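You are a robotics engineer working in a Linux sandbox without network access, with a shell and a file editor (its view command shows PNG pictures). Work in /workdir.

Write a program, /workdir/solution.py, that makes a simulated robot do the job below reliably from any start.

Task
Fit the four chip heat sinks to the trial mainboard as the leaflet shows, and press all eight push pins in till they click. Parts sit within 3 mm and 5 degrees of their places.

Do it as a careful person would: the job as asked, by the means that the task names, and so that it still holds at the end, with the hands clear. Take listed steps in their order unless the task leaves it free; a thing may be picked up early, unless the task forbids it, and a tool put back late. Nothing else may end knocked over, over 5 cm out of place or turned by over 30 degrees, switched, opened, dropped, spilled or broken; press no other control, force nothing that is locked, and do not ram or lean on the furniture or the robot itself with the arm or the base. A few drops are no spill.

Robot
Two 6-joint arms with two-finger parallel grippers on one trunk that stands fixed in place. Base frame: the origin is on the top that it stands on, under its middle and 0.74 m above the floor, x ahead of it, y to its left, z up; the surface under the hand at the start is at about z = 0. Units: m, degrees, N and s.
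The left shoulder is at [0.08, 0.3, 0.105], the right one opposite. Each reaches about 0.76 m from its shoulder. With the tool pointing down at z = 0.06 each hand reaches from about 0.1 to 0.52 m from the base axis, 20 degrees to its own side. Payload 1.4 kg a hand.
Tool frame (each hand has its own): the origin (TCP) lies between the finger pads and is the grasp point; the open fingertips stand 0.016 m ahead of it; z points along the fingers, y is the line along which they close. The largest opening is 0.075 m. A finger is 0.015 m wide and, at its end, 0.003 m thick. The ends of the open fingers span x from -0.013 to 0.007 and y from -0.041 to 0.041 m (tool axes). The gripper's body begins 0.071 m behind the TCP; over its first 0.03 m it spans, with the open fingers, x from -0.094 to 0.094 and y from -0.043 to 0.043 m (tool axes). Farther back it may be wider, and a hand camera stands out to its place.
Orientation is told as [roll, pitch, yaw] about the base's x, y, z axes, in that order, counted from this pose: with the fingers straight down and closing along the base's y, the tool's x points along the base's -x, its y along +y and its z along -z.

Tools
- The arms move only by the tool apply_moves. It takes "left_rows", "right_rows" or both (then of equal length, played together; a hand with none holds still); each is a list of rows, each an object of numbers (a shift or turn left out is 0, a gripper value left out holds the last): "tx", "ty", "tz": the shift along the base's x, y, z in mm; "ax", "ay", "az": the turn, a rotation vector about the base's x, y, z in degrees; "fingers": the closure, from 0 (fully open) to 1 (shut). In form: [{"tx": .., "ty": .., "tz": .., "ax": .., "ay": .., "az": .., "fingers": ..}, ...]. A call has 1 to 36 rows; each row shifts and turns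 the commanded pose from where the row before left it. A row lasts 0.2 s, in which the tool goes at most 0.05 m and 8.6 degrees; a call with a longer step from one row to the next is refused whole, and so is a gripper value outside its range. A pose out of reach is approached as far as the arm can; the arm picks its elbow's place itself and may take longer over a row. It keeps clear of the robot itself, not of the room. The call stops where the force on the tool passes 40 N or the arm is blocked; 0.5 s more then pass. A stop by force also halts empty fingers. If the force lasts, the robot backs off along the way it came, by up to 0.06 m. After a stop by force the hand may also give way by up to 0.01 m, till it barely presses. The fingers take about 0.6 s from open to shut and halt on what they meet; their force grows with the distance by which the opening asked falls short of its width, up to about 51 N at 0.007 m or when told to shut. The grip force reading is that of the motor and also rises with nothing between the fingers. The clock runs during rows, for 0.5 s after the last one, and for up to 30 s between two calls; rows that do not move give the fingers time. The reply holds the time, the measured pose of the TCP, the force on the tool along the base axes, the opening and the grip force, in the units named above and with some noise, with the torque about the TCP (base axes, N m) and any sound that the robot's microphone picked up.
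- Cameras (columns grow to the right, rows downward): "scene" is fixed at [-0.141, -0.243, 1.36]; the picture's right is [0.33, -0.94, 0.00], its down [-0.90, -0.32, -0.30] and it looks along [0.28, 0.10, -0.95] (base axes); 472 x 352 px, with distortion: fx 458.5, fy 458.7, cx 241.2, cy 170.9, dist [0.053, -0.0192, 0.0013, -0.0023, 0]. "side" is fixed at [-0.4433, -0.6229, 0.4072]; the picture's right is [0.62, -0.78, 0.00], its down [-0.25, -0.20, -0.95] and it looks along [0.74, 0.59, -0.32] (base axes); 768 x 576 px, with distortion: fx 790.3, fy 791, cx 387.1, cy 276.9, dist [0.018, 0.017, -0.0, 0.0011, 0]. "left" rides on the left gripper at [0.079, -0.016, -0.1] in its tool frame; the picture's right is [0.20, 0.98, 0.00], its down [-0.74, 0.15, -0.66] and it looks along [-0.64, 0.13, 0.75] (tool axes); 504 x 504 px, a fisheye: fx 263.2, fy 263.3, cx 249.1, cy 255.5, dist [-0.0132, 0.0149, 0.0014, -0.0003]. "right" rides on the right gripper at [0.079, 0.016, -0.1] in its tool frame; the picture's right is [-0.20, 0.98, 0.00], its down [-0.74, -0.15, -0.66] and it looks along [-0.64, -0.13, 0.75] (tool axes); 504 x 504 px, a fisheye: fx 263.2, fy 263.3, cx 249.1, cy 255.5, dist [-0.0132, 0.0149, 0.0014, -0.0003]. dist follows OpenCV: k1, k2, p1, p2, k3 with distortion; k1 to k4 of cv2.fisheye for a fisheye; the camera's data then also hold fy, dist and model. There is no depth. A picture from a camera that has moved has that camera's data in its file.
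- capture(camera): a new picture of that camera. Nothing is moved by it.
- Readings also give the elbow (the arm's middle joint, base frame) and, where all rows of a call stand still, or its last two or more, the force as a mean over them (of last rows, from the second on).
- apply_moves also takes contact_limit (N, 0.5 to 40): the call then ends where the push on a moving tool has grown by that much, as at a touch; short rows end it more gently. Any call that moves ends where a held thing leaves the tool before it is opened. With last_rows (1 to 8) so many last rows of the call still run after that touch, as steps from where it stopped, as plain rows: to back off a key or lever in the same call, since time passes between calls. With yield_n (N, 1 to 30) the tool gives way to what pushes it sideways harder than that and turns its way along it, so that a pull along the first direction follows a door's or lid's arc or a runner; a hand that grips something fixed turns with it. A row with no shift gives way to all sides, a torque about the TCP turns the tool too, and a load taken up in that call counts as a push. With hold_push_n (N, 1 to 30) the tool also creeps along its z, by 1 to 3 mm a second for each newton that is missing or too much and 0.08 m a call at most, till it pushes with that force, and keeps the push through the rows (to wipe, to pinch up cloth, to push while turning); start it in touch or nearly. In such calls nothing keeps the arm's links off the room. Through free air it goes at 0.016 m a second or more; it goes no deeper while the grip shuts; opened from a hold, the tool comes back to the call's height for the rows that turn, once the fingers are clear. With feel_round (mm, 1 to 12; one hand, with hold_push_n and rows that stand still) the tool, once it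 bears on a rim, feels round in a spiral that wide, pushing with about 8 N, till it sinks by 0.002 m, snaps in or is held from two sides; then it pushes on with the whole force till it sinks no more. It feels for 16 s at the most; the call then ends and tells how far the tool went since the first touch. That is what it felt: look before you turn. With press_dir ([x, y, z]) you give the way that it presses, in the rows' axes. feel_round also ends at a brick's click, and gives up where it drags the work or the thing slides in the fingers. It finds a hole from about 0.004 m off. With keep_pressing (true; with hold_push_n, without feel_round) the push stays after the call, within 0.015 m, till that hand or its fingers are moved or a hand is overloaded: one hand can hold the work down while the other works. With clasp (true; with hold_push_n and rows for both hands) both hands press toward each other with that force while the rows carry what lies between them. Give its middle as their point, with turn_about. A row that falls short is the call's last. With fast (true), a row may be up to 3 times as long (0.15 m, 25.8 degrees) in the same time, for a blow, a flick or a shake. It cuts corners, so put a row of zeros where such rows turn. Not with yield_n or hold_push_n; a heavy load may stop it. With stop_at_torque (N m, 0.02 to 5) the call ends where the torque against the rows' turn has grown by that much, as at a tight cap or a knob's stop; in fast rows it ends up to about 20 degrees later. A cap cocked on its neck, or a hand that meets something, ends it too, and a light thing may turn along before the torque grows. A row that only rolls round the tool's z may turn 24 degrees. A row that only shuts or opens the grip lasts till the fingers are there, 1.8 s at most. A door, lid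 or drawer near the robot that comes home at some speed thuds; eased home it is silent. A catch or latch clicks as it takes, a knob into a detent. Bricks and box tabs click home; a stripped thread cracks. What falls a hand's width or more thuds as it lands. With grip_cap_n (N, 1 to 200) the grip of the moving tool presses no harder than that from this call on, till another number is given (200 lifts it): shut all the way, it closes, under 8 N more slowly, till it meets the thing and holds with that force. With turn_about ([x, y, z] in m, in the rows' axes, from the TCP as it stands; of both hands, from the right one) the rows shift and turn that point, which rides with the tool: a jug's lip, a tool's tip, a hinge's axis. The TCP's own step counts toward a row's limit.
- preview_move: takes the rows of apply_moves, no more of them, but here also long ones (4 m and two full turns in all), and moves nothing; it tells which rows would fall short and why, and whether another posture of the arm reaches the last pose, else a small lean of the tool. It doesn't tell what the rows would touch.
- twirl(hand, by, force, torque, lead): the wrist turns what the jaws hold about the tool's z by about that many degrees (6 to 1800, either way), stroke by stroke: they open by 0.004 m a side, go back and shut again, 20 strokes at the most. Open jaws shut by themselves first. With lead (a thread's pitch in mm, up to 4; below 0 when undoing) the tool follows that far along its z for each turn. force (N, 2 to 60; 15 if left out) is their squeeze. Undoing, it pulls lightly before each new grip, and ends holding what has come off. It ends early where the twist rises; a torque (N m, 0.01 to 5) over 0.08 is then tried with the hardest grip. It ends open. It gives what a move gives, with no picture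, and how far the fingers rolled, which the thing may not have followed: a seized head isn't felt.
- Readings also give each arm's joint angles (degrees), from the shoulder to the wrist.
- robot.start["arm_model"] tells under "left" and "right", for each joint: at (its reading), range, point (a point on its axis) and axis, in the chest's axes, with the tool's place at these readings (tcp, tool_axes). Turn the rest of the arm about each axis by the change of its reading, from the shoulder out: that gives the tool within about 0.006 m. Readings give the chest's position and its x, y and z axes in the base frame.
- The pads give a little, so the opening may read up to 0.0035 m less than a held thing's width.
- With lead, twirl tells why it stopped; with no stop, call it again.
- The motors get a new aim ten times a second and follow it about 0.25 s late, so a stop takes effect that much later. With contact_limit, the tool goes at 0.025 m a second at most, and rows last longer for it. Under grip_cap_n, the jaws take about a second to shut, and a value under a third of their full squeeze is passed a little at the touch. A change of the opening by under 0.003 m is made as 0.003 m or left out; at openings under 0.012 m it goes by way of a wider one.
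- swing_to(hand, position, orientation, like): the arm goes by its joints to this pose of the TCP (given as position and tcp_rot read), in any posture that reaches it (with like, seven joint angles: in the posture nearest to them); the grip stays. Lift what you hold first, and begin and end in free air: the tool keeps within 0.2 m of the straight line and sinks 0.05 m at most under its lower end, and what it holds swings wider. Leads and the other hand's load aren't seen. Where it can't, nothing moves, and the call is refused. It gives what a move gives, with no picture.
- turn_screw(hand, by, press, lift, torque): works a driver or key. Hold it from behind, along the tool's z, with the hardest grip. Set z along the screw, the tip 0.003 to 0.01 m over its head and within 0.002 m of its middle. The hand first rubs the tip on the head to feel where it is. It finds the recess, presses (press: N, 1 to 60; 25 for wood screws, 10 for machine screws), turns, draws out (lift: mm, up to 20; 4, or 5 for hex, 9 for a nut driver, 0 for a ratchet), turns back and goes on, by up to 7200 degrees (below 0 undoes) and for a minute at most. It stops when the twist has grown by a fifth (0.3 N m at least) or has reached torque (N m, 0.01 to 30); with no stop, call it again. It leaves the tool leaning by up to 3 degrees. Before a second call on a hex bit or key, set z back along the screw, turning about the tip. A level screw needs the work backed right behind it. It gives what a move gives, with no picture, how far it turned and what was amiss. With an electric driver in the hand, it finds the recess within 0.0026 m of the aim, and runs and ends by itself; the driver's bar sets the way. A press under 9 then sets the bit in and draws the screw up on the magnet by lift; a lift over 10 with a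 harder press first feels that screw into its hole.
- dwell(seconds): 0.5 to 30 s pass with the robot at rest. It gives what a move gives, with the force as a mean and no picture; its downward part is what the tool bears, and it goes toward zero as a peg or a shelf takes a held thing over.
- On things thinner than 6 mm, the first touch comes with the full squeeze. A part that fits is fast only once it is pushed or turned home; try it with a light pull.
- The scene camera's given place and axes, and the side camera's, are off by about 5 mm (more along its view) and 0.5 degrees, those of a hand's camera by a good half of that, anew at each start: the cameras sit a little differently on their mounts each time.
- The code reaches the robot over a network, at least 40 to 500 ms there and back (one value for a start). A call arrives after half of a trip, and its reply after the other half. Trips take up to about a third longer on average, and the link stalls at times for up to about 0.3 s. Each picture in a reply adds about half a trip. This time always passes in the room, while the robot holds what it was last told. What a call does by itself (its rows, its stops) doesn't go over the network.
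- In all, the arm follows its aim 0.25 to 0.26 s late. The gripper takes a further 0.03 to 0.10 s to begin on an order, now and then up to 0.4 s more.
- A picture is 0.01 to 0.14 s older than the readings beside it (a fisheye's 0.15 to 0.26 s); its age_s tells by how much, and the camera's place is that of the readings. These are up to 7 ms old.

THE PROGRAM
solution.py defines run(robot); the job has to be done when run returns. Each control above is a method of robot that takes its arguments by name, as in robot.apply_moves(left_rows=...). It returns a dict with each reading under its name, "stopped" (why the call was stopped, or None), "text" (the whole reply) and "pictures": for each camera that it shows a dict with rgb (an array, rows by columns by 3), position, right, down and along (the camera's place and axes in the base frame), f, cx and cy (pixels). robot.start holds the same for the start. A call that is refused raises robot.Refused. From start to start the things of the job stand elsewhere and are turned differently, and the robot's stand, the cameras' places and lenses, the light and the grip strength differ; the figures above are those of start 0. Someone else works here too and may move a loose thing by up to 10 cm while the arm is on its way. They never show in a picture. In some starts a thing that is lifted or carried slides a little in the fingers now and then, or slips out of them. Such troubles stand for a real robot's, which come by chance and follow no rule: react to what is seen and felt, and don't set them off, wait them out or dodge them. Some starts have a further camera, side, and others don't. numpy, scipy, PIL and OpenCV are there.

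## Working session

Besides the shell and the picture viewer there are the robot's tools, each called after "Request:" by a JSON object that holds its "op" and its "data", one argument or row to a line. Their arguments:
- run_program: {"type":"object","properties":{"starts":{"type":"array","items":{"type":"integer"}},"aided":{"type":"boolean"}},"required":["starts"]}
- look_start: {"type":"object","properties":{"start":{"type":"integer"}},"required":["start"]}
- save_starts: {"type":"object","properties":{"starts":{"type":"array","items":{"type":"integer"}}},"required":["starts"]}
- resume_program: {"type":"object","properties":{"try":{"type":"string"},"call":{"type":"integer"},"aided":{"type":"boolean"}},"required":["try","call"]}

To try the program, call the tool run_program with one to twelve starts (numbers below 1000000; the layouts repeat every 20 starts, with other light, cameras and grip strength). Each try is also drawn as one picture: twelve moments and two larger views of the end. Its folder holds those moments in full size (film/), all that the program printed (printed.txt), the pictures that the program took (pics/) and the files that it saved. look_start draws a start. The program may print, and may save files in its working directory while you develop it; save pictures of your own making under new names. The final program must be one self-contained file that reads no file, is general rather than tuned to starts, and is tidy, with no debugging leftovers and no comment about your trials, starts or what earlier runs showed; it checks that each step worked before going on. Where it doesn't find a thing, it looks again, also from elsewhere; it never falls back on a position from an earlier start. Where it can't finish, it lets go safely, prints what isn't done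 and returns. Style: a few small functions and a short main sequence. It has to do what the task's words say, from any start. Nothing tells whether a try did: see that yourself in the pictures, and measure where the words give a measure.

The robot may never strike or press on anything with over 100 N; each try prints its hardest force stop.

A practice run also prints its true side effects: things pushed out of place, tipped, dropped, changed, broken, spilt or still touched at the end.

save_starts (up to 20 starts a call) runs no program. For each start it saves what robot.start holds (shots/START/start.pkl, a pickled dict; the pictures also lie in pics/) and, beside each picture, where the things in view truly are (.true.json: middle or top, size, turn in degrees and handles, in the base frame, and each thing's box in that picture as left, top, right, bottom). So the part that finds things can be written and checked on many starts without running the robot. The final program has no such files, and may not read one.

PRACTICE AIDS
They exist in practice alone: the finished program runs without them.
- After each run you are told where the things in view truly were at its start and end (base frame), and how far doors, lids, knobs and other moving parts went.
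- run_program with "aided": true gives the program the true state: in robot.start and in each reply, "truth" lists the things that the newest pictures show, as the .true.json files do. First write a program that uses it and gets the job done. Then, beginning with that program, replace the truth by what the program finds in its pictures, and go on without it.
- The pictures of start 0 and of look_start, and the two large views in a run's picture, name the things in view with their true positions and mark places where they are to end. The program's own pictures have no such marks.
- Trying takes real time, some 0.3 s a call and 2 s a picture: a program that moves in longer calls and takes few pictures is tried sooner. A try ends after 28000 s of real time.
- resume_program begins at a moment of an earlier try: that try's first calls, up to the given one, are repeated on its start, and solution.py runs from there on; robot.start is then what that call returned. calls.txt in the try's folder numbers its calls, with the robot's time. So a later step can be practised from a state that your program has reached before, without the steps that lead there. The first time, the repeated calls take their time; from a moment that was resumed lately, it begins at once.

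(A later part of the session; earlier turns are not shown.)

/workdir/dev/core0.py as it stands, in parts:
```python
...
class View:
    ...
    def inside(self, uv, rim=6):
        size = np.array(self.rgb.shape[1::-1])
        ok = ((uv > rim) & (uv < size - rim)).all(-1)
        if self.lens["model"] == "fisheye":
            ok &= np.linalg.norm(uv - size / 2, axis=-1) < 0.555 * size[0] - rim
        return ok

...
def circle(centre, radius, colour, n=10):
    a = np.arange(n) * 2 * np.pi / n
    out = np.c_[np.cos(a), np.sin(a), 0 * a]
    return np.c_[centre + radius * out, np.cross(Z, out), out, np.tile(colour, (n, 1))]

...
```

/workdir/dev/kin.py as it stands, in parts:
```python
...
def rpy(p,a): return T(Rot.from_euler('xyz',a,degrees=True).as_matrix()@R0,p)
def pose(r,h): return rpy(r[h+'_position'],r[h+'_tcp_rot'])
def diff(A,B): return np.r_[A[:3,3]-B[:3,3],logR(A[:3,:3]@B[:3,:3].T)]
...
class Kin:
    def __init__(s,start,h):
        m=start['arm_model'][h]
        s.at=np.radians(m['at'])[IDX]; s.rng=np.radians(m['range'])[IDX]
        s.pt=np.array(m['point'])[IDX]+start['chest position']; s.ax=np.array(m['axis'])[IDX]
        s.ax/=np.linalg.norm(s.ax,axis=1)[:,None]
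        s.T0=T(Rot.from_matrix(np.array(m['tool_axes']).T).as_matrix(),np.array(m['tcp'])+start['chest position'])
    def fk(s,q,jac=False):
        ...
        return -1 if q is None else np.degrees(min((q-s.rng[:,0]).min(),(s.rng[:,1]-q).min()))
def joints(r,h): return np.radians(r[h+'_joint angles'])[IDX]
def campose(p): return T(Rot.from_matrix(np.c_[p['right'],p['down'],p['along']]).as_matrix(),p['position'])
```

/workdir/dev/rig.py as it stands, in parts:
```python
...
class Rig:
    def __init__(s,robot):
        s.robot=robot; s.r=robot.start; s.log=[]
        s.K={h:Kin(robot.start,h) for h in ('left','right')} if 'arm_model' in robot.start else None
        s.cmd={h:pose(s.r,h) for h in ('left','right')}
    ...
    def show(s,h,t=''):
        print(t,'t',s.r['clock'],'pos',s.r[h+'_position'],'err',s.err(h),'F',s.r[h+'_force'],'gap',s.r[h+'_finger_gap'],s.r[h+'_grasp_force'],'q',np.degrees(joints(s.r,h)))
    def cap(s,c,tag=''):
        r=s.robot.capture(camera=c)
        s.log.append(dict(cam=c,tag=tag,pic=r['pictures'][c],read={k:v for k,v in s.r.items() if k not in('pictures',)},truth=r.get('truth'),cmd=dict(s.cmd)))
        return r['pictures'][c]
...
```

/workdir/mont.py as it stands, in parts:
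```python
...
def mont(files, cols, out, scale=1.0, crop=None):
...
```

```bash
cd /workdir && cat > dev/plot.py <<'E'
import cv2, numpy as np
def scatter(x,y,c=None,size=(400,300),title='',xr=None,yr=None):
    im=np.full((size[1],size[0],3),255,np.uint8); x=np.asarray(x);y=np.asarray(y)
    xr=xr or (x.min(),x.max()); yr=yr or (y.min(),y.max())
    f=lambda a,b:(int(30+(a-xr[0])/(xr[1]-xr[0]+1e-9)*(size[0]-40)),int(size[1]-20-(b-yr[0])/(yr[1]-yr[0]+1e-9)*(size[1]-35)))
    for t in np.linspace(*xr,5): cv2.line(im,f(t,yr[0]),f(t,yr[1]),(220,220,220)); cv2.putText(im,f'{t:.2g}',(f(t,0)[0]-8,size[1]-5),0,0.35,(0,0,0))
    for t in np.linspace(*yr,5): cv2.line(im,f(xr[0],t),f(xr[1],t),(220,220,220)); cv2.putText(im,f'{t:.2g}',(0,f(0,t)[1]+3),0,0.35,(0,0,0))
    C=[(255,0,0),(0,160,0),(0,0,255),(0,0,0),(200,0,200),(0,180,200)]
    for i in range(len(x)): cv2.circle(im,f(x[i],y[i]),2,C[int(c[i])%6 if c is not None else 0],-1)
    cv2.putText(im,title,(35,12),0,0.45,(0,0,0)); return im
E
python3 - <<'E'
import sys; sys.path+=['/workdir/dev','/workdir']
from plot import *; from mont import mont; import pickle
L=pickle.load(open('/workdir/runs/010_start2/fr.pkl','rb'))
q,qc,qa=[np.degrees([l[i] for l in L]) for i in range(3)]; n=np.array([l[3] for l in L]); ho=np.array([l[4] for l in L])
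W=[0.2,0.85,0.65,0.45,0.42,0.4]; ims=[]
for j in range(6):
    d=qc[:,j]-q[:,j]; ims.append(scatter(d,qc[:,j]-qa[:,j],c=n//3,size=(500,400),title=f'J{j+1} cmd-after vs cmd-before',xr=(-W[j]*6,W[j]*6),yr=(-W[j]*2,W[j]*2)))
mont(ims,3,'/workdir/tmp/a.png')
E
```

```text
(no output)
```

View /workdir/tmp/a.png

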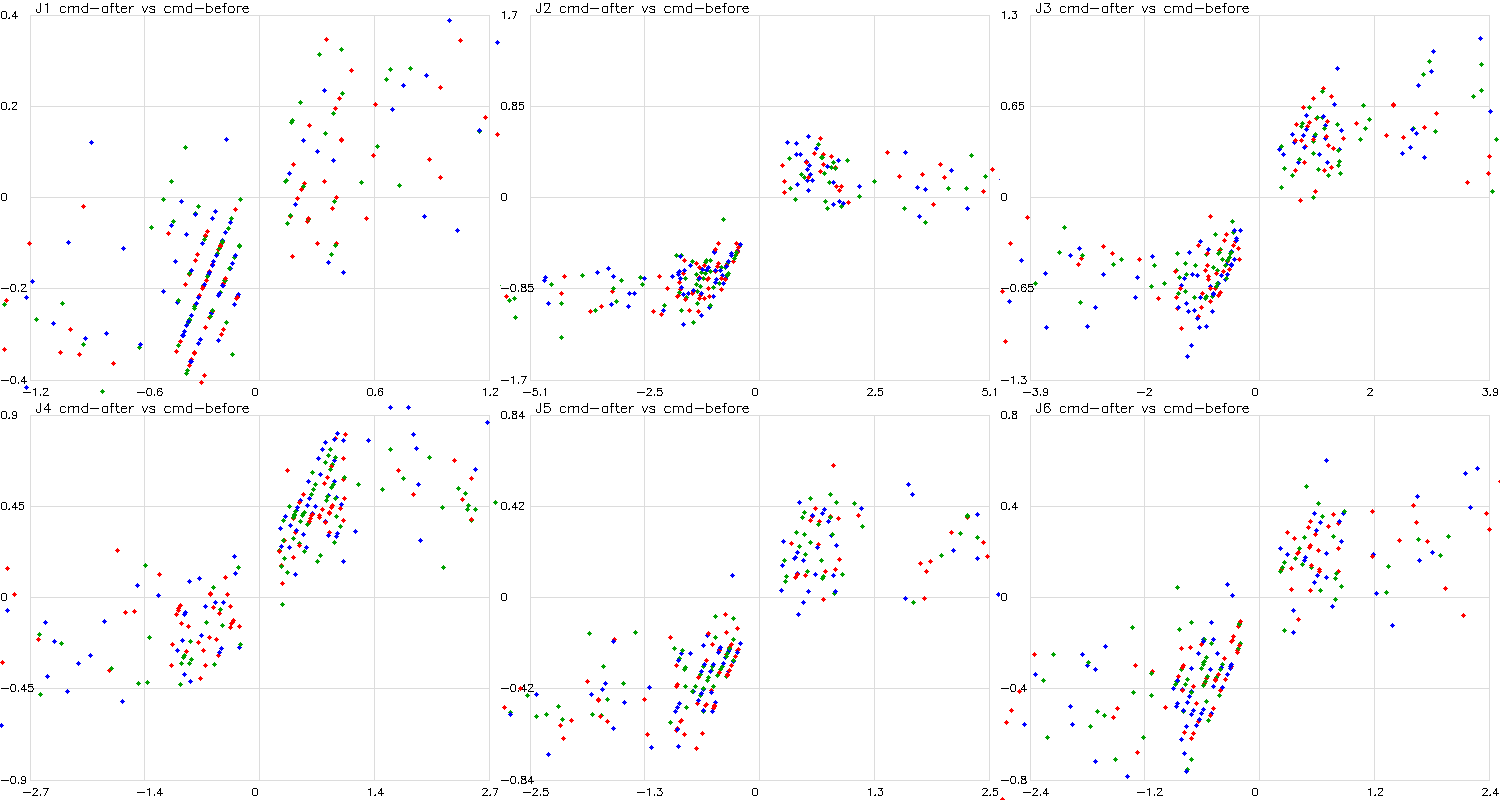

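```bash
cd /workdir && python3 - <<'E'
import pickle,numpy as np
np.set_printoptions(precision=2,suppress=True,linewidth=150)
L=pickle.load(open('/workdir/runs/010_start2/fr.pkl','rb'))
q,qc,qa=[np.degrees([l[i] for l in L]) for i in range(3)]; n=np.array([l[3] for l in L]); ho=np.array([l[4] for l in L])
W=np.array([0.2,0.85,0.65,0.45,0.42,0.4]); d=qc-q; e=qc-qa
res=np.full_like(e,np.nan)
for s in (1,-1):
    m=s*d>1.3*W; mu=np.array([e[m[:,j],j].mean() for j in range(6)]); print(s,mu); res=np.where(m,e-mu,res)
for nn in (1,3,6):
    for h in (0,2):
        k=(n==nn)&(ho==h); print(nn,h,np.nanstd(res[k],0),np.nanmean(res[k]*np.sign(d[k]),0))
r=np.nan_to_num(res); print(np.corrcoef(r.T)); print([np.corrcoef(r[1:,j],r[:-1,j])[0,1].round(2) for j in range(6)],[np.corrcoef(r[2:,j],r[:-2,j])[0,1].round(2) for j in range(6)])
E
```

```text
1 [0.14 0.18 0.51 0.53 0.26 0.22]
-1 [-0.22 -0.84 -0.61 -0.2  -0.44 -0.42]
1 0 [0.13 0.17 0.23 0.22 0.14 0.17] [-0.01 -0.04  0.07  0.05  0.01  0.05]
1 2 [0.13 0.15 0.24 0.19 0.14 0.16] [ 0.01 -0.03  0.06 -0.   -0.03  0.01]
3 0 [0.15 0.18 0.24 0.16 0.14 0.17] [ 0.02  0.02  0.01  0.   -0.04 -0.04]
3 2 [0.14 0.18 0.19 0.13 0.12 0.14] [-0.03 -0.02 -0.09  0.02  0.01 -0.03]
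6 0 [0.11 0.13 0.21 0.14 0.14 0.15] [ 0.03  0.01 -0.03 -0.03  0.06  0.01]
6 2 [0.12 0.16 0.2  0.16 0.14 0.14] [-0.01  0.05 -0.03 -0.05 -0.01  0.01]
[[ 1.   -0.12 -0.07  0.1   0.37  0.45]
 [-0.12  1.   -0.48  0.13 -0.07 -0.04]
 [-0.07 -0.48  1.   -0.48 -0.02  0.06]
 [ 0.1   0.13 -0.48  1.   -0.07  0.05]
 [ 0.37 -0.07 -0.02 -0.07  1.    0.24]
 [ 0.45 -0.04  0.06  0.05  0.24  1.  ]]
[np.float64(0.35), np.float64(0.2), np.float64(0.25), np.float64(0.18), np.float64(0.17), np.float64(0.23)] [np.float64(0.24), np.float64(0.05), np.float64(0.15), np.float64(0.12), np.float64(0.06), np.float64(0.15)]
```

```bash
mkdir -p /workdir/src && cd /workdir/src && cat > a_geometry.py <<'E'
"""Fits four chip heat sinks to a trial mainboard and presses in their eight push pins.

Poses are 4 x 4 matrices in the base frame; most functions also take stacks of them.
"""
import cv2
import numpy as np
from scipy import ndimage
from scipy.spatial.transform import Rotation

MM, DEG = 0.001, np.pi / 180
X, Y, Z = np.eye(3)
DOWN = np.diag([-1.0, 1.0, -1.0, 1.0])
SKEW = np.cross(np.eye(3), np.eye(3)[:, None]).reshape(3, 9)


class Trouble(Exception):
    """A step did not work out."""


# ---------------------------------------------------------------- geometry

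def shift(vector):
    m = np.tile(np.eye(4), np.shape(vector)[:-1] + (1, 1))
    m[..., :3, 3] = vector
    return m


def spin(vector):
    """The turn by a rotation vector."""
    vector = np.asarray(vector, float)
    angle = norm(vector)[..., None, None] + 1e-12
    k = (vector @ SKEW).reshape(vector.shape + (3,)) / angle
    m = shift(0 * vector)
    m[..., :3, :3] += np.sin(angle) * k + (1 - np.cos(angle)) * k @ k
    return m


def twist(x):
    return shift(x[..., :3]) @ spin(x[..., 3:6])


def frame(position, axes):
    m = shift(position)
    m[:3, :3] = Rotation.from_matrix(np.transpose(axes)).as_matrix()
    return m


def flat(x, y, yaw, z=0.0):
    return shift([x, y, z]) @ spin(yaw * Z)


def carry(m, points):
    return np.asarray(points) @ np.swapaxes(m[..., :3, :3], -1, -2) + m[..., None, :3, 3]


def between(a, b):
    """Shift and rotation vector that lead from pose a to pose b."""
    turn = b[..., :3, :3] @ np.swapaxes(a[..., :3, :3], -1, -2)
    vector = Rotation.from_matrix(turn.reshape(-1, 3, 3)).as_rotvec().reshape(turn.shape[:-1])
    return np.concatenate([b[..., :3, 3] - a[..., :3, 3], vector], -1)


def blend(a, b, part):
    step = np.multiply.outer(part, between(a, b))
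    return shift(a[:3, 3]) @ twist(step) @ shift(-a[:3, 3]) @ a


def norm(v):
    return np.linalg.norm(v, axis=-1)


def unit(v):
    return v / (norm(v)[..., None] + 1e-12)


def inv(m):
    return np.linalg.inv(m)


def grid(*values):
    """All combinations of the values, one a row."""
    return np.stack(np.meshgrid(*values, indexing="ij"), -1).reshape(-1, len(values))


def linearise(f, x):
    y = f(x)
    return y, np.array([(f(x + 1e-5 * e) - y) / 1e-5 for e in np.eye(len(x))]).T


E
cat > b_pictures.py <<'E'
# ---------------------------------------------------------------- pictures

class View:
    """A picture with its lens and the pose of its camera."""

    def __init__(self, picture, place=None):
        self.lens = picture
        self.rgb = cv2.GaussianBlur(picture["rgb"].astype(np.float32), (0, 0), 0.6)
        self.place = camera_pose(picture) if place is None else place
        rows, columns = self.rgb.shape[:2]
        self.open = np.zeros((rows, columns), np.uint8)
        self.open[4:-4, 4:-4] = 1
        if picture["model"] == "fisheye":
            self.open &= cv2.circle(0 * self.open, (columns // 2, rows // 2), int(0.545 * columns), 1, -1)

    def project(self, points):
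        x, y, z = np.moveaxis((points - self.place[:3, 3]) @ self.place[:3, :3], -1, 0)
        lens, k = self.lens, self.lens["dist"]
        if lens["model"] == "fisheye":
            r = np.hypot(x, y) + 1e-12
            t = np.arctan2(r, z)
            s = t * np.polyval([k[3], k[2], k[1], k[0], 1], np.minimum(t * t, 2)) / r
            u, v = x * s, y * s
        else:
            x, y = x / z, y / z
            r = x * x + y * y
            s = np.polyval([k[4], k[1], k[0], 1], np.minimum(r, 2))
            u = x * s + 2 * k[2] * x * y + k[3] * (r + 2 * x * x)
            v = y * s + 2 * k[3] * x * y + k[2] * (r + 2 * y * y)
        return np.stack([lens["f"] * u + lens["cx"], lens["fy"] * v + lens["cy"]], -1)

    def sample(self, uv, image=None):
        image = self.rgb if image is None else image
        return cv2.remap(image, uv.astype(np.float32), None, cv2.INTER_LINEAR)

    def shows(self, uv):
        u, v = np.moveaxis(np.clip(uv, 0, np.array(self.open.shape[::-1]) - 1).astype(int), -1, 0)
        return self.open[v, u] > 0

    def hide(self, points):
        """Leaves out the part of the picture that a convex body covers."""
        cv2.fillConvexPoly(self.open, cv2.convexHull(self.project(points).round().astype(np.int32)), 0)


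def camera_pose(picture):
    return frame(picture["position"], [picture["right"], picture["down"], picture["along"]])


def edge(a, b, outward, colour, n):
    """n rows of point, tangent, outward direction and the step in colour from outside to inside."""
    a, b = np.array(a, float), np.array(b, float)
    points = a + (np.arange(n)[:, None] + 0.5) / n * (b - a)
    return np.c_[points, np.tile(np.r_[unit(b - a), outward, colour], (n, 1))]


def rectangle(centre, size, colour, n, part=0.9):
    half = np.r_[size, 0] / 2
    return np.vstack([edge(centre + half * (s * o - part * t), centre + half * (s * o + part * t), s * o, colour, n)
                      for o, t in ((X, Y), (Y, X)) for s in (-1, 1)])


def circle(centre, radius, colour, n=8):
    angle = np.arange(n) * 2 * np.pi / n
    out = np.c_[np.cos(angle), np.sin(angle), 0 * angle]
    return np.c_[centre + radius * out, np.cross(Z, out), out, np.tile(colour, (n, 1))]


def find_edges(view, edges, place, reach):
    """Searches across each expected edge; gives the pixels found, the normals and which are real."""
    points = carry(place, edges[:, :3])
    uv = view.project(points)
    along, out = (view.project(points + 1e-4 * edges[:, k:k + 3] @ place[:3, :3].T) - uv for k in (3, 6))
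    along = unit(along)
    normal = along[:, ::-1] * [1, -1]
    normal *= np.sign((normal * out).sum(1))[:, None]
    steps = np.arange(-reach - 1, reach + 1.1, 0.5)
    line = uv[:, None] + steps[:, None] * normal[:, None]
    colours = sum(view.sample(line + k * along[:, None]) for k in (-1, 0, 1)) / 3
    profile = (colours * edges[:, None, 9:12]).sum(2)
    fall = (profile[:, :-2] - profile[:, 2:]) / (colours.mean((1, 2))[:, None] + 20)
    fall *= view.shows(line[:, 1:-1])
    k = (fall * (1 - 0.5 * (steps[1:-1] / reach) ** 2))[:, 1:-1].argmax(1) + 1
    a, b, c = (fall[np.arange(len(k)), k + d] for d in (-1, 0, 1))
    offset = steps[k + 1] + 0.5 * np.clip(0.5 * (a - c) / np.minimum(a - 2 * b + c, -1e-6), -1, 1)
    return uv + offset[:, None] * normal, normal, b > 0.03


def fit(views, edges, place, spread, reaches):
    """Finds the x for which a shape at place(x) lies on the edges in the views.

    edges(view, pose) gives the shape's edges, spread how far x may lie from zero, reaches the
    pixels searched in each round. Gives x, the share of the edges that were found, and x's covariance.
    """
    x, prior = np.zeros(len(spread)), np.diag(np.array(spread, float) ** -2)
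    for reach in reaches:
        seen, expected = [], 0
        for view in views:
            rows = edges(view, place(x))
            uv, normal, real = find_edges(view, rows, place(x), reach)
            shown = view.shows(view.project(carry(place(x), rows[:, :3])))
            seen.append((view, rows[real & shown, :3], uv[real & shown], normal[real & shown]))
            expected += max(shown.sum(), len(rows) / 3)

        def misses(x):
            m = place(x)
            return np.concatenate([((v.project(carry(m, p)) - uv) * n).sum(1) for v, p, uv, n in seen])

        for scale in (0.6, 0.3, 0.15):
            r, j = linearise(misses, x)
            weighted = j.T / (1 + (r / (scale * reach + 0.1)) ** 2) / 0.5 ** 2
            x = x - np.linalg.solve(weighted @ j + prior, weighted @ r + prior @ x)
    return x, (np.abs(misses(x)) < 0.8).sum() / expected, inv(weighted @ j + prior)


def fit_camera(views, edges, place, spread, reaches):
    """Fits a shape that stands still in the views; gives its pose in the camera, the share found and the covariance."""
    camera = views[0].place
    local = inv(camera) @ place
    x, share, covariance = fit(views, edges, lambda x: camera @ twist(x) @ local, np.repeat(spread, 3), reaches)
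    return twist(x) @ local, share, covariance


E
cat > c_shapes.py <<'E'
# ---------------------------------------------------------------- shapes

CARRIER_TOP, BOARD_TOP, CHIP_TOP = 8 * MM, 11.5 * MM, 14 * MM
BOARD_SIZE, CARRIER_SIZE = np.array([0.17, 0.24]), np.array([0.2, 0.27])
SINKS = {  # in the leaflet's order: seat on the board, one of the two holes, body
    "black": np.array([[40, 58, 14], [-9, 38, 0], [50, 50, 26]]) * MM,
    "gold": np.array([[42, -60, 14], [4, 33, 0], [40, 40, 18]]) * MM,
    "blue": np.array([[-42, 64, 14], [-2, 31, 0], [36, 36, 24]]) * MM,
    "silver": np.array([[-40, -54, 14], [0, 42, 0], [34, 58, 16]]) * MM,
}
TIP = 15.5 * MM
FINGER = np.array([  # cross-sections: z, least x, thickness
    [15.5, -3.5, 2.8], [0, -9.5, 5.5], [-12, -17, 7.6], [-30, -30, 15], [-52, -60, 24], [-60, -94, 24]]) * MM
FINGER_FACE = 6 * MM


def board_edges(view, place):
    rows = [rectangle(Z * BOARD_TOP, BOARD_SIZE, [-0.7, 1, -0.3], 24),
            rectangle(Z * CARRIER_TOP, CARRIER_SIZE + 0.3 * MM, [0.8, 0, -0.6], 12)]
    for seat, hole, body in SINKS.values():
        rows.append(rectangle(seat, body[:2] - 13.5 * MM, [0.33, 0.33, 0.33], 4, 0.8))
        rows += [circle(seat + s * hole, 2 * MM, [-0.5, -0.5, 0]) for s in (1, -1)]
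    return np.vstack(rows)


def finger_edges(view, place):
    corners = np.array([[6, 0, 15.2], [6, 2.8, 15.2], [6, 7.55, -12], [6, 23.35, -50]]) * MM + Y * view.gap / 2
    rows = []
    for side in (1, -1):
        a, b, c, d = corners * [1, side, 1]
        rows += [edge(0.7 * a + 0.3 * b, 0.3 * a + 0.7 * b, Z, [-0.33] * 3, 3),
                 edge(b, c, side * Y, [-0.33] * 3, 14)[1:-1], edge(c, d, side * Y, [-0.33] * 3, 14)[1:-1]]
    return np.vstack(rows)


def hand_parts(gap):
    """The gripper as convex bodies, each given by its corners in the tool frame."""
    parts = []
    for side in (1, -1):
        cuts = [grid([x, FINGER_FACE], side * (gap / 2 + np.array([0, thick])), [z]) for z, x, thick in FINGER]
        parts += [np.vstack(pair) for pair in zip(cuts, cuts[1:])]
    return parts + [grid([-0.094, 0.008], [-0.046, 0.046], [-0.06, -0.1]),
                    grid([-0.076, -0.012], [-0.032, 0.032], [-0.1, -0.22])]


def hand_points(gap, camera):
    """Points all over the gripper and its camera, in the tool frame."""
    parts = hand_parts(gap) + [camera + grid(*[[-0.02, 0.02]] * 3)]
    middles = [(part[:, None] + part).reshape(-1, 3) / 2 for part in parts]
    return np.unique(np.vstack(middles).round(4), axis=0)


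E
cat > d_arm.py <<'E'
# ---------------------------------------------------------------- arms

JOINTS = [0, 1, 3, 4, 5, 6]
BACKLASH = np.array([0.15, 0.03, 0.02, 0.02, 0.08, 0.05]) * DEG
SAG = np.array([0, 0.06, 0.2, 0.12, 0.25, 0]) * DEG
LEAD = np.array([[-0.2, -0.85, -0.6, -0.25, -0.4, -0.35], [0.2, 0.25, 0.5, 0.5, 0.3, 0.3]]) * DEG
SCATTER = np.array([0.1, 0.16, 0.2, 0.16, 0.14, 0.15]) * DEG
JOINT_SETS = grid(*[[0, 1]] * 6)


class Arm:
    """One arm. Its q are the true angles of the links, which differ from those of the motors."""

    def __init__(self, robot, hand):
        model, chest = robot.start["arm_model"][hand], np.array(robot.start["chest position"])
        self.robot, self.hand = robot, hand
        self.side = 1 if hand == "left" else -1
        self.zero = np.radians(model["at"])[JOINTS]
        self.limits = np.radians(model["range"])[JOINTS].T
        self.pivots = np.array(model["point"])[JOINTS] + chest
        self.axes = unit(np.array(model["axis"])[JOINTS])
        self.zero_tool = frame(model["tcp"] + chest, model["tool_axes"])
        self.errors = np.zeros(18)  # joint offsets, joint sag, camera mount
        self.lead, self.slack, self.motors = LEAD.copy(), np.zeros(6), self.zero
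        self.read(robot.start)
        self.aim = self.chain(self.motors)[0]
        self.lens = robot.start["pictures"][hand]
        self.given_mount = inv(self.aim) @ camera_pose(self.lens)

    def chain(self, q):
        """The tool's pose, its Jacobian and the places of the joints."""
        m, pivots, axes = np.eye(4), [], []
        turns = shift(self.pivots) @ spin((q - self.zero)[..., None] * self.axes) @ shift(-self.pivots)
        for k in range(6):
            m = m @ turns[..., k, :, :]
            pivots.append(m[..., :3, :3] @ self.pivots[k] + m[..., :3, 3])
            axes.append(m[..., :3, :3] @ self.axes[k])
        m, pivots, axes = m @ self.zero_tool, np.stack(pivots, -2), np.stack(axes, -2)
        jacobian = np.concatenate([np.cross(axes, m[..., None, :3, 3] - pivots), axes], -1)
        return m, np.swapaxes(jacobian, -1, -2), pivots

    def solve(self, goal, near=None):
        """Joint angles for tool poses; NaN where there are none."""
        q = np.zeros(goal.shape[:-2] + (6,)) + (self.zero if near is None else near)
        if near is None:
            q[..., 0] = -np.arctan2(goal[..., 1, 3] - self.pivots[0, 1], goal[..., 0, 3] - self.pivots[0, 0])
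        for _ in range(18):
            tool, j, _ = self.chain(q)
            miss, jt = between(tool, goal), np.swapaxes(j, -1, -2)
            if norm(miss).max() < 1e-6:
                break
            step = np.linalg.solve(jt @ j + 1e-5 * np.eye(6), jt @ miss[..., None])[..., 0]
            q += step / np.maximum(1, np.abs(step).max(-1, keepdims=True) / 0.5)
        return np.where(norm(miss)[..., None] < 1e-4, q, np.nan)

    def bend(self, q):
        """By how much the links stand off their motors: fixed offsets and the sag under their weight."""
        tool, j, p = self.chain(q)
        centres = np.stack([(p[..., 1, :] + p[..., 2, :]) / 2, (p[..., 2, :] + p[..., 3, :]) / 2, p[..., 4, :],
                            (tool @ [-0.044, 0, -0.09, 1])[..., :3]], -2)
        weights = 9.81 * np.array([1, 1, 0.45, 0.9]) * (np.arange(6)[:, None] <= [1, 2, 3, 5])
        levers = weights @ centres - weights.sum(1)[:, None] * p
        torque = j[..., 4, :] * levers[..., 0] - j[..., 3, :] * levers[..., 1]
        return self.errors[:6] + (SAG + self.errors[6:12]) * torque

    def margin(self, q):
        """How far the motors stay from the ends of their ranges."""
        motors = q - self.errors[:6]
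        return np.nan_to_num(np.minimum(motors - self.limits[0], self.limits[1] - motors).min(-1), nan=-1)

    @property
    def q(self):
        return self.motors - self.slack + self.bend(self.motors)

    @property
    def tool(self):
        return self.chain(self.q)[0]

    @property
    def mount(self):
        return self.given_mount @ twist(self.errors[12:])

    def read(self, reply):
        turn = Rotation.from_euler("xyz", reply[self.hand + "_tcp_rot"], degrees=True)
        told = shift(reply[self.hand + "_position"]) @ spin(turn.as_rotvec()) @ DOWN
        rounded = np.radians(reply[self.hand + "_joint angles"])[JOINTS]
        motors = self.solve(told, rounded)
        motors = motors if np.abs(motors - rounded).max() < DEG else rounded
        self.slack = np.clip(self.slack + motors - self.motors, -BACKLASH, BACKLASH)
        self.motors, self.gap, self.reply = motors, reply[self.hand + "_finger_gap"], reply

    def play(self, rows, **options):
        for k in range(0, len(rows), 36):
            self.read(self.robot.apply_moves(**{self.hand + "_rows": rows[k:k + 36]}, **options))
            if self.reply["stopped"] or "out of reach" in self.reply["text"]:
                self.aim = self.chain(self.motors)[0]
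                return False
        return True

    def follow(self, path, **options):
        """Moves through joint angles, aiming ahead of each joint by what its friction will hold back."""
        path = np.vstack([self.q, path])
        moves = np.diff(path, axis=0)
        ways = np.sign(moves) * (np.abs(moves) > 1e-6) * (np.ptp(path, axis=0) > 0.03 * DEG)
        lead = np.where(ways == 0, self.lead.mean(0) + self.slack,
                        np.where(ways > 0, self.lead[1] + BACKLASH, self.lead[0] - BACKLASH))
        aims = path[1:] - self.bend(path[1:] - self.errors[:6]) + lead
        rows = []
        for aim in self.chain(np.clip(aims, *self.limits))[0]:
            step = between(self.aim, aim) / np.repeat([MM, DEG], 3)
            n = int(max(norm(step[:3]) / 48, norm(step[3:]) / 8.4)) + 1
            rows += [dict(zip(("tx", "ty", "tz", "ax", "ay", "az"), (step / n).tolist()))] * n
            self.aim = aim
        before, done = self.motors, self.play(rows, **options)
        for k in np.flatnonzero(done & (ways[-1] * (self.motors - before) > 0.25 * DEG)):
            way = int(ways[-1, k] > 0)
            self.lead[way, k] += 0.2 * np.clip(aims[-1, k] - self.motors[k] - self.lead[way, k], -0.4 * DEG, 0.4 * DEG)
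        return done

    def glide(self, goal, pace=8 * MM, **options):
        """Moves the tool along a straight line."""
        step = between(self.tool, goal)
        n = int(max(norm(step[:3]) / pace, norm(step[3:]) / (3 * DEG))) + 1
        path = self.solve(blend(self.tool, goal, np.arange(1, n + 1) / n), self.q)
        if self.margin(path).min() < -0.5 * DEG:
            raise Trouble(f"the {self.hand} arm cannot go straight there")
        return self.follow(path, **options)

    def settle(self, goal, point=TIP * Z, within=0.5 * MM, tries=8):
        """Brings a point of the tool exactly to its place, moving as few joints as will do."""
        for _ in range(tries):
            tool, j, _ = self.chain(self.q)
            miss = between(tool @ shift(point), goal @ shift(point)) * [1, 1, 1, 0.03, 0.03, 0.03]
            if norm(miss[:3]) < within and norm(miss[3:]) < 1.5 * within:
                return True
            j = np.vstack([j[:3] + np.cross(j[3:].T, tool[:3, :3] @ point).T, 0.03 * j[3:]]) * JOINT_SETS[:, None]
            steps = np.linalg.pinv(j) @ miss
            cost = norm((j @ steps[..., None])[..., 0] - miss) ** 2 + 0.5 * ((j * SCATTER) ** 2).sum((1, 2))
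            self.follow([self.q + steps[1 + cost[1:].argmin()]])
        return False

    def grip(self, gap, force=200):
        self.play([{"fingers": float(np.clip(1 - gap / 0.075, 0, 1))}, {"tx": 0.0}], grip_cap_n=force)

    def look(self):
        view = View(self.robot.capture(camera=self.hand)["pictures"][self.hand], self.tool @ self.mount)
        view.gap, view.arm, view.motors, view.slack = self.gap, self, self.motors, self.slack
        return view

    def look_past_fingers(self):
        view = self.look()
        for part in hand_parts(self.gap):
            centre = part.mean(0)
            view.hide(carry(self.tool, part + 0.7 * MM * np.sign(part - centre)))
        return view


E
cd /workdir && cat > build.sh <<'E'
#!/bin/bash
cd /workdir && cat src/[a-y]_*.py > dev/lib.py
E
chmod +x build.sh && ./build.sh && cat > solution.py <<'E'
import sys; sys.path.insert(0,'/workdir/dev')
from lib import *
np.set_printoptions(precision=2,suppress=True,linewidth=170)
def run(robot):
    a=Arm(robot,'right'); rng=np.random.default_rng(1)
    n=[0]; f=a.play
    def play(*x,**k): n[0]+=1; return f(*x,**k)
    a.play=play
    for k in range(16):
        M=shift([rng.uniform(0.25,0.4),rng.uniform(-0.36,-0.15),0.06])@spin([0,-0.2,rng.uniform(-1,1)])@DOWN
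        a.glide(shift(Z*0.03)@M,pace=0.03); a.glide(M); e0=between(a.tool@shift(TIP*Z),M@shift(TIP*Z))[:3]*1000
        n[0]=0; ok=a.settle(M); e=between(a.tool@shift(TIP*Z),M@shift(TIP*Z))
        p0=(a.tool@shift(TIP*Z)); j=a.chain(a.q)[1]; dq=np.zeros(6); dq[1]=-0.006/j[2,1]; ex=a.chain(a.q+dq)[0]@shift(TIP*Z); m=n[0]
        a.follow([a.q+dq/2,a.q+dq]); d=between(a.tool@shift(TIP*Z),ex)[:3]*1000
        print(e0,ok,m,e[:3]*1000,e[3:]/DEG,'J2 drop',d)
    print(a.lead/DEG)
E
```

```text
(no output)
```

Request:
{"op": "run_program", "data": {
  "starts": [22],
  "aided": true
}}

```text
start 22: the program ran to its end; ended at 118 s after 93 calls; force stops 0; side effects: none; picture: runs/011_start22/film.png
truly, at the start (base frame, m): chip heat sink middle [0.389, 0.137, 0.013], turned 66.0 degrees; chip heat sink middle [0.271, 0.219, 0.009], turned 3.0 degrees; chip heat sink middle [0.422, 0.31, 0.012], turned 154.0 degrees; chip heat sink middle [0.206, 0.365, 0.008], turned -26.0 degrees; push pin middle [0.221, -0.058, 0.004], turned -165.0 degrees; push pin middle [0.491, -0.116, 0.004], turned -42.0 degrees; push pin middle [0.243, -0.311, 0.004], turned 78.0 degrees; push pin middle [0.174, -0.078, 0.004], turned -120.0 degrees; push pin middle [0.497, -0.222, 0.004], turned -24.0 degrees; push pin middle [0.473, -0.308, 0.004], turned -35.0 degrees; push pin middle [0.425, -0.235, 0.004], turned 14.0 degrees; push pin middle [0.296, -0.337, 0.004], turned 58.0 degrees; carton middle [0.48, 0.475, 0.045], turned 0.0 degrees; carton middle [0.48, -0.555, 0.045], turned 0.0 degrees; trial mainboard leaflet middle [0.627, -0.054, 0.133], turned -88.0 degrees; carton middle [0.48, 0.705, 0.045], turned 0.0 degrees
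truly, at the end (base frame, m): chip heat sink middle [0.389, 0.137, 0.013], turned 66.0 degrees; chip heat sink middle [0.271, 0.219, 0.009], turned 3.0 degrees; chip heat sink middle [0.422, 0.31, 0.012], turned 154.0 degrees; chip heat sink middle [0.206, 0.365, 0.008], turned -26.0 degrees; push pin middle [0.221, -0.058, 0.004], turned -165.0 degrees; push pin middle [0.491, -0.116, 0.004], turned -42.0 degrees; push pin middle [0.243, -0.311, 0.004], turned 78.0 degrees; push pin middle [0.174, -0.078, 0.004], turned -120.0 degrees; push pin middle [0.497, -0.222, 0.004], turned -24.0 degrees; push pin middle [0.473, -0.308, 0.004], turned -35.0 degrees; push pin middle [0.425, -0.235, 0.004], turned 14.0 degrees; push pin middle [0.296, -0.337, 0.004], turned 58.0 degrees; carton middle [0.48, 0.475, 0.045], turned 0.0 degrees; carton middle [0.48, -0.555, 0.045], turned 0.0 degrees; trial mainboard leaflet middle [0.627, -0.054, 0.133], turned -88.0 degrees; carton middle [0.48, 0.705, 0.045], turned 0.0 degrees
[-0.06  0.07 -1.03] True 3 [ 0.15 -0.03  0.37] [-0.03 -0.1   0.38] J2 drop [-0.63 -0.19 -1.75]
[-0.08  0.42 -0.68] False 8 [ 0.31  0.18 -0.69] [0.04 0.11 0.45] J2 drop [-0.58 -0.   -1.81]
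[ 1.   -0.31 -0.19] True 1 [-0.34 -0.22 -0.28] [-0.05  0.1  -0.34] J2 drop [-0.57 -0.22 -0.39]
[0.33 0.02 1.51] True 1 [-0.05 -0.01  0.11] [-0.15  0.25 -0.35] J2 drop [ 0.3  -0.3   0.43]
[-0.32 -0.29  0.19] True 0 [-0.32 -0.29  0.19] [ 0.07 -0.18  0.12] J2 drop [ 0.01 -0.03  0.25]
[-0.11 -0.1   0.28] True 0 [-0.11 -0.1   0.28] [0.1  0.09 0.19] J2 drop [ 0.18 -0.03  1.02]
[0.32 0.39 0.33] True 2 [ 0.37 -0.08  0.27] [ 0.01  0.11 -0.48] J2 drop [-0.17 -0.01 -0.44]
[0.71 0.13 0.95] True 2 [ 0.03 -0.1  -0.4 ] [-0.11  0.36 -0.02] J2 drop [-0.59 -0.16 -0.01]
[-0.56 -0.09 -1.13] True 1 [-0.05  0.01  0.23] [ 0.16 -0.37  0.31] J2 drop [ 0.02 -0.04 -0.45]
[ 1.71 -0.22 -0.11] True 6 [-0.16 -0.18  0.31] [-0.04  0.21 -0.35] J2 drop [-0.24  0.01 -0.71]
[ 0.75 -0.56 -0.41] True 1 [-0.14 -0.16 -0.07] [ 0.09  0.04 -0.36] J2 drop [-0.27  0.03 -0.02]
[ 0.22 -1.01 -1.14] True 2 [-0.08 -0.03  0.46] [ 0.22  0.05 -0.14] J2 drop [ 0.08  0.02 -0.48]
[ 0.62 -1.4  -0.05] False 8 [ 0.53 -0.99 -0.07] [-0.08 -0.4   0.24] J2 drop [ 0.09 -0.04 -0.33]
[ 0.55  0.18 -0.76] True 1 [ 0.27 -0.03  0.2 ] [ 0.31 -0.4  -0.04] J2 drop [ 0.18 -0.29  0.45]
[ 1.18 -0.6  -0.6 ] False 8 [1.09 0.2  0.29] [ 0.07 -0.18  0.11] J2 drop [ 0.54 -0.17 -0.07]
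[ 0.34 -0.33 -0.48] True 1 [ 0.26  0.04 -0.37] [ 0.07 -0.01 -0.24] J2 drop [-0.45 -0.1  -0.59]
[[-0.4  -0.58 -0.6  -0.47 -0.3  -0.4 ]
 [ 0.09  0.53  0.62  0.36  0.27  0.27]]
```

```bash
cd /workdir/src && python3 - <<'E'
s=open('d_arm.py').read()
s=s.replace('''        for _ in range(tries):
            tool, j, _ = self.chain(self.q)
''','''        owed = np.zeros(6)
        for _ in range(tries):
            tool, j, _ = self.chain(self.q)
''').replace('''            self.follow([self.q + steps[1 + cost[1:].argmin()]])
''','''            step = steps[1 + cost[1:].argmin()]
            aim = self.q + step + 0.5 * owed * (owed * step > 1e-9)
            self.follow([aim])
            owed = np.clip(aim - self.q, -0.5 * DEG, 0.5 * DEG)
''')
open('d_arm.py','w').write(s)
E
cat > e_bench.py <<'E'
# ---------------------------------------------------------------- the bench

CELL, CORNER, CELLS = 2 * MM, np.array([-0.1, -0.8]), (440, 800)
GROUND = np.c_[CORNER + CELL * grid(*map(np.arange, CELLS)), np.zeros(np.prod(CELLS))].reshape(CELLS + (3,))
WIDTHS = (2 * MM, 4 * MM, 10 * MM)
PARKED = np.array([-75, 0, 88, 75, 90, 0]) * DEG


def cell(points):
    return np.clip(np.rint((points[..., :2] - CORNER) / CELL).astype(int), 0, np.array(CELLS) - 1)


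def at(chart, points):
    return chart[tuple(np.moveaxis(cell(points), -1, 0))]


def disc(radius):
    return cv2.getStructuringElement(cv2.MORPH_ELLIPSE, (2 * round(radius / CELL) + 1,) * 2)


def footprint(place, size):
    corners = carry(place, grid(*np.outer(size[:2], [-0.5, 0.5]), [0]))
    return cv2.fillConvexPoly(np.zeros(CELLS, np.uint8), cv2.convexHull(cell(corners)[:, ::-1].astype(np.int32)), 1) > 0


def from_above(view, height):
    """The colour of every cell at some height, and whether the view shows it."""
    uv = view.project(GROUND + height * Z)
    return view.sample(uv) + 1, view.shows(uv)


def is_mat(rgb):
    r, g, b = np.moveaxis(rgb, -1, 0)
    return (b > 1.17 * r) & (g > 1.08 * r) & (b > 1.05 * g) & (b < 1.6 * g) & (b > 55)


def is_green(rgb):
    r, g, b = np.moveaxis(rgb, -1, 0)
    return (g > 1.25 * r) & (g > 1.12 * b)


def is_brown(rgb):
    r, g, b = np.moveaxis(rgb, -1, 0)
    return (r > 1.1 * g) & (g > 1.15 * b)


class Bench:
    """The robot's arms and what it knows of the table."""

    def __init__(self, robot):
        self.robot = robot
        self.arms = [Arm(robot, hand) for hand in ("left", "right")]
        self.board, self.things, self.sightings = None, [], []
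        self.bare, self.cartons = np.zeros(CELLS, bool), np.zeros(CELLS, bool)
        self.relief = np.clip(2.7 * (GROUND[..., 0] - 0.45), 0.095, 0.3)

    def overview(self):
        view = View(self.robot.capture(camera="scene")["pictures"]["scene"])
        self.note_ground(view, 8 * MM)
        rgb, shown = from_above(view, 0.09)
        self.cartons |= ndimage.binary_opening(is_brown(rgb) & shown, disc(10 * MM))
        return view

    def note_ground(self, view, doubt=3 * MM):
        rgb, shown = from_above(view, 0)
        steep = unit(view.place[:3, 3] - GROUND)[..., 2] > 0.5
        self.bare |= cv2.erode((is_mat(rgb) & shown & steep).astype(np.uint8), disc(doubt)) > 0

    def draw_relief(self):
        """Heights of what stands about: low things, cartons, and the leaflet that leans back from its foot."""
        taken = ~self.bare & ~footprint(self.board, CARRIER_SIZE + 0.024)
        large = cv2.morphologyEx(taken.astype(np.uint8), cv2.MORPH_OPEN, disc(0.05)) > 0
        large = ndimage.binary_dilation(large, iterations=16, mask=taken)
        behind = np.arange(CELLS[0])[:, None] - np.maximum.accumulate(np.arange(CELLS[0])[:, None] * ~large)
        slope = np.clip(2.8 * CELL * behind, 0.03, 0.3) * taken
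        carton = ndimage.binary_fill_holes(cv2.dilate(self.cartons.astype(np.uint8), disc(0.04))) & taken
        self.relief = np.where(carton, 0.095, slope)
        self.relief[footprint(self.board, CARRIER_SIZE + 0.024)] = 0.04

    def heights(self, arm):
        """Charts of how high the arm has to stay, one for each of the WIDTHS of room at its sides."""
        chart = self.relief.astype(np.float32)
        other = self.arms[arm is self.arms[0]]
        tool, _, pivots = other.chain(other.q)
        links = cell(np.vstack([pivots, carry(tool, [-0.094 * X, 0.09 * X])]))[:, ::-1].astype(np.int32)
        cv2.polylines(chart, [links], False, 0.5, round(0.13 / CELL))
        for centre, height in ((np.zeros(2), 1.0), (arm.pivots[0], 0.16)):
            cv2.circle(chart, cell(centre)[::-1].tolist(), round(0.05 / CELL), height, -1)
        return [cv2.dilate(chart, disc(width)) for width in WIDTHS]

    def headroom(self, arm, q, gap, load=np.zeros((0, 3))):
        """For each of the WIDTHS, how far the hand and its load stay above everything."""
        tool, _, pivots = arm.chain(np.nan_to_num(q))
        local = np.vstack([hand_points(gap, arm.mount[:3, 3]), load])
        points = carry(tool, local)
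        spare = np.maximum(0, 0.3 * (TIP - local[:, 2]))
        rooms = [(points[..., 2] - at(chart, points) - np.minimum(spare, width)).min(-1)
                 for width, chart in zip(WIDTHS, self.heights(arm))]
        shoulder, upper_arm = pivots[..., 1:2, :], pivots[..., 2:3, :] - pivots[..., 1:2, :]
        along = np.clip(((points - shoulder) * upper_arm).sum(-1) / norm(upper_arm) ** 2, 0, 1)
        apart = norm(points - shoulder - along[..., None] * upper_arm).min(-1) > 0.055
        return np.where(apart & (arm.margin(q) > 1.5 * DEG), rooms, -1)

    def travel(self, arm, goal, load=np.zeros((0, 3))):
        """Goes through free air to the joint angles, raising the arm on the way as far as needed."""
        routes = []
        for lift in np.radians([[0, 0], [8, 0], [16, 0], [16, 14], [28, 0], [30, 22], [45, 30]]):
            up = np.r_[0, -lift[0], lift[1], 0, 0, 0]
            stops = [arm.q, arm.q + up, goal + up, goal] if lift.any() else [arm.q, goal]
            routes.append(np.vstack([np.linspace(a, b, int(norm(b - a) / (5 * DEG)) + 2)[1:]
                                     for a, b in zip(stops, stops[1:])]))
        rooms = self.headroom(arm, np.vstack([arm.q] + routes), arm.gap, load)[-1]
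        enough = min(0.025, rooms[0], rooms[-1]) - 2 * MM
        least = [min(part.min(), enough) for part in np.split(rooms[1:], np.cumsum([len(r) for r in routes])[:-1])]
        if not arm.follow(routes[np.argmax(least)]):
            raise Trouble(f"the {arm.hand} arm was stopped on its way")

    def park(self, arm, turned=1.0):
        self.travel(arm, PARKED * [arm.side * turned, 1, 1, 1, 1, 1])

    def viewpoints(self, arm, points):
        """Free postures, and for each the camera's distance from those of the points that it sees well."""
        low, high = np.radians([[-120, -35, 25, 10, 55, -110], [120, 65, 140, 84, 125, 110]])
        q = np.random.default_rng().uniform(low, high, (20000, 6))
        tool = arm.chain(q)[0]
        q = q[(tool[:, 2, 3] > 0.06) & (tool[:, 2, 3] < 0.2) & (tool[:, 2, 2] < -0.7) & (tool[:, 0, 3] > 0.05)]
        q = q[self.headroom(arm, q, 0.075)[-1] > 0.025]
        cameras = arm.chain(q)[0] @ arm.mount
        rays = carry(inv(cameras), points)
        seen = (unit(rays) @ [0, -0.42, 0.91] > 0.82) & (unit(rays)[..., 1] < -0.12)
        steep = unit(cameras[:, None, :3, 3] - points)[..., 2] > 0.6
        return q, np.where(seen & steep, norm(rays), 9.0)


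def in_turn(start, postures):
    """The postures, each followed by the nearest one left."""
    postures = list(postures)
    while postures:
        start = postures.pop(np.argmin([np.abs(q - start).max() for q in postures]))
        yield start


E
cat > f_calibrate.py <<'E'
# ---------------------------------------------------------------- calibration

ERROR_SPREAD = np.r_[np.radians([1, 1, 1, 3, 3, 3, 1e-3, 0.04, 0.1, 0.1, 0.15, 1e-3]), [2.5 * MM] * 3, [0.3 * DEG] * 3]


def find_board(view):
    """The board's rough pose: a green oblong of its size, with the yellow connector on its near side."""
    rgb, shown = from_above(view, BOARD_TOP)
    labels, count = ndimage.label(ndimage.binary_closing(is_green(rgb) & shown, disc(6 * MM)))
    for label in range(1, count + 1):
        cells = np.argwhere(labels == label)
        middle, size, angle = cv2.minAreaRect(cells.astype(np.float32))
        if np.abs(np.sort(size) * CELL - BOARD_SIZE).max() < 0.025:
            yaw = (angle + 90 * (size[0] > size[1])) * DEG
            places = [flat(*(CORNER + CELL * np.array(middle)), yaw + flip) for flip in (0, np.pi)]
            return max(places, key=lambda m: (rgb[footprint(m @ shift([-0.077, 0.05, 0]), [0.016, 0.05])] @ [1, 0, -1]).mean())
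    return None


def sighting(view, seen, covariance, noise):
    return view, seen, inv(np.linalg.cholesky(4 * covariance + np.diag(np.repeat(noise, 3) ** 2)))


def adjust(bench, mounts):
    """Finds the arms' errors and the board's pose that best explain all sightings of board and fingers."""
    def misses(x):
        bench.board, rows = flat(*x[36:]), []
        for arm, errors in zip(bench.arms, x[:36].reshape(2, 18)):
            arm.errors = errors
            rows.append(errors / ERROR_SPREAD)
            pairs = [(inv(arm.mount), s) for s in mounts if s[0].arm is arm]
            pairs += [(inv(camera_of(s[0])) @ bench.board, s) for s in bench.sightings if s[0].arm is arm]
            rows += [weight @ between(np.eye(4), expected @ inv(seen)) for expected, (_, seen, weight) in pairs]
        return np.concatenate(rows)

    x = np.r_[bench.arms[0].errors, bench.arms[1].errors, bench.board[:2, 3], between(np.eye(4), bench.board)[5]]
    for _ in range(3):
        r, j = linearise(misses, x)
        weighted = j.T / (1 + (r / 3) ** 2)
        x = x - np.linalg.solve(weighted @ j, weighted @ r)
    return misses(x)


def camera_of(view):
    arm = view.arm
    return arm.chain(view.motors - view.slack + arm.bend(view.motors))[0] @ arm.mount


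def board_views(bench, arm, count):
    """Looks at the board from postures that differ as much as they can."""
    corners = carry(bench.board, grid([-0.06, 0, 0.06], [-0.09, 0, 0.09], [CHIP_TOP]))
    q, distance = bench.viewpoints(arm, corners)
    q = q[np.argsort(-(distance ** -1.0).sum(1))[:10 * count]]
    chosen = [q[0]]
    while len(chosen) < count:
        chosen.append(q[norm((q[:, None] - chosen) * [2, 2, 2, 1, 1, 0.7]).min(1).argmax()])
    views = []
    for k, posture in enumerate(in_turn(arm.q, chosen)):
        arm.grip((0.075, 0.0)[k % 2])
        bench.travel(arm, posture)
        views.append(arm.look())
    bench.park(arm)
    return views


def calibrate(bench):
    """Learns from views of the fingers and the board where the hands and the board truly are."""
    mounts, views = [], []
    for arm in bench.arms:
        own = board_views(bench, arm, 10)
        for view in own:
            view.place = arm.mount
        seen, share, covariance = fit_camera(own, finger_edges, np.eye(4), (2.5 * MM, 0.3 * DEG), (14, 8, 4, 2, 2))
        print("fingers", share)
        mounts.append(sighting(own[0], seen, covariance, (0.15 * MM, 0.05 * DEG)))
        adjust(bench, mounts)
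        for view in own:
            hide_fingers(view)
        for view in own + own:
            if not any(view is s[0] for s in bench.sightings):
                view.place = camera_of(view)
                seen, share, covariance = fit_camera([view], board_edges, bench.board, (10 * MM, 3 * DEG), (30, 20, 10, 5, 3, 2))
                print(round(share, 2), end=" ")
                if share > 0.5:
                    bench.sightings.append(sighting(view, seen, covariance, (0.3 * MM, 0.07 * DEG)))
                    r = adjust(bench, mounts)
        print("rms", r.std())
        views += own
    for view in views:
        view.place = camera_of(view)
    return views


def survey(bench, arm, wanted):
    """Looks at as much of the wanted ground as the arm can see from near by."""
    q, distance = bench.viewpoints(arm, wanted)
    worth, chosen = np.clip(0.25 / distance, 0.6, 1) ** 2 * (distance < 0.36), []
    best = np.zeros(len(wanted))
    while True:
        gain = np.maximum(worth - best, 0).sum(1)
        if gain.max() < (3 if chosen else 0.1):
            break
        chosen.append(q[gain.argmax()])
        best = np.maximum(best, worth[gain.argmax()])
    views = []
    arm.grip(0)
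    for posture in in_turn(arm.q, chosen):
        bench.travel(arm, posture)
        views.append(hide_fingers(arm.look()))
    return views


E
python3 - <<'E'
s=open('d_arm.py').read()
i=s.index('    def look_past_fingers')
s=s[:i].rstrip()+'''


def hide_fingers(view):
    tool = view.place @ inv(view.arm.mount)
    for part in hand_parts(view.gap):
        view.hide(carry(tool, part + 0.7 * MM * np.sign(part - part.mean(0))))
    return view


'''
open('d_arm.py','w').write(s)
E
cd /workdir && ./build.sh && cat > dev/tap.py <<'E'
import pickle, time, numpy as np
np.set_printoptions(precision=2,suppress=True,linewidth=170)
class Tap:
    """Wraps the robot; keeps the truth and counts calls."""
    def __init__(s,robot):
        s.robot=robot; s.start=robot.start; s.Refused=robot.Refused; s.n=0; s.truth=[]; s.log=open('tap.txt','w'); s.t0=time.time()
        s.note(robot.start)
    def note(s,r):
        t=r.get('truth')
        if t is not None:
            s.last=t['things'] if isinstance(t,dict) else t; s.truth.append((s.n,s.last))
    def __getattr__(s,name):
        def call(**k):
            r=getattr(s.robot,name)(**k); s.n+=1; s.note(r)
            extra=[l for l in r.get('text','').split('\n') if l and not any(l.startswith(a) for a in ('left_','right_','chest','clock')) and 'joints allow' not in l]
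            h='left' if 'left_rows' in k else 'right'
            print(s.n,name,{a:(len(b) if a.endswith('rows') and isinstance(b,list) else b) for a,b in k.items()},r.get('stopped'),r.get(h+'_position'),r.get(h+'_force'),r.get(h+'_finger_gap'),r.get(h+'_grasp_force'),extra if name!='capture' else '',file=s.log,flush=True)
            return r
        return call
def dump(name,bench,**more):
    keep=[bench.robot]+[a.robot for a in bench.arms]
    bench.robot=None
    for a in bench.arms: a.robot=None
    vs=[v for k in more.values() if isinstance(k,list) for v in k if hasattr(v,'rgb')]; rg=[v.rgb for v in vs]
    for v in vs: v.rgb=None
    pickle.dump(dict(bench=bench,**more),open(name,'wb'))
    for v,r in zip(vs,rg): v.rgb=r
    bench.robot=keep[0]
    for a in bench.arms: a.robot=keep[0]
def load(name):
    import cv2
    d=pickle.load(open(name,'rb'))
    for k in d.values():
        if isinstance(k,list):
            for v in k:
                if hasattr(v,'rgb'): v.rgb=cv2.GaussianBlur(v.lens['rgb'].astype(np.float32),(0,0),0.6)
    return d
E
cat > solution.py <<'E'
import sys; sys.path.insert(0,'/workdir/dev')
from lib import *; from tap import *
def run(robot):
    robot=Tap(robot); b=Bench(robot); scenes=[View(robot.start['pictures']['scene'])]
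    for a in b.arms: b.park(a,0.3)
    scenes.append(b.overview())
    for a in b.arms: b.park(a)
    scenes.append(b.overview()); b.board=find_board(scenes[-1]); print(b.board[:2,3]*1000,between(np.eye(4),b.board)[5]/DEG)
    b.draw_relief()
    cal=calibrate(b); print(b.board[:2,3]*1000,between(np.eye(4),b.board)[5]/DEG)
    for v in cal: b.note_ground(v)
    b.draw_relief()
    sv=[]
    for a in b.arms:
        w=grid(np.arange(0.04,0.6,0.03),np.arange(-0.66,0.67,0.03),[0])
        w=w[(w[:,1]*a.side>-0.02)&(at(b.relief,w)<0.09)&(norm(w[:,:2]-a.pivots[0,:2])>0.09)]
        sv+=survey(b,a,w); b.park(a)
    print(len(sv),'views',robot.n,'calls',time.time()-robot.t0,'s cpu',time.process_time())
    dump('survey.pkl',b,scenes=scenes,cal=cal,sv=sv,truth=robot.truth)
E
```

```text
(no output)
```

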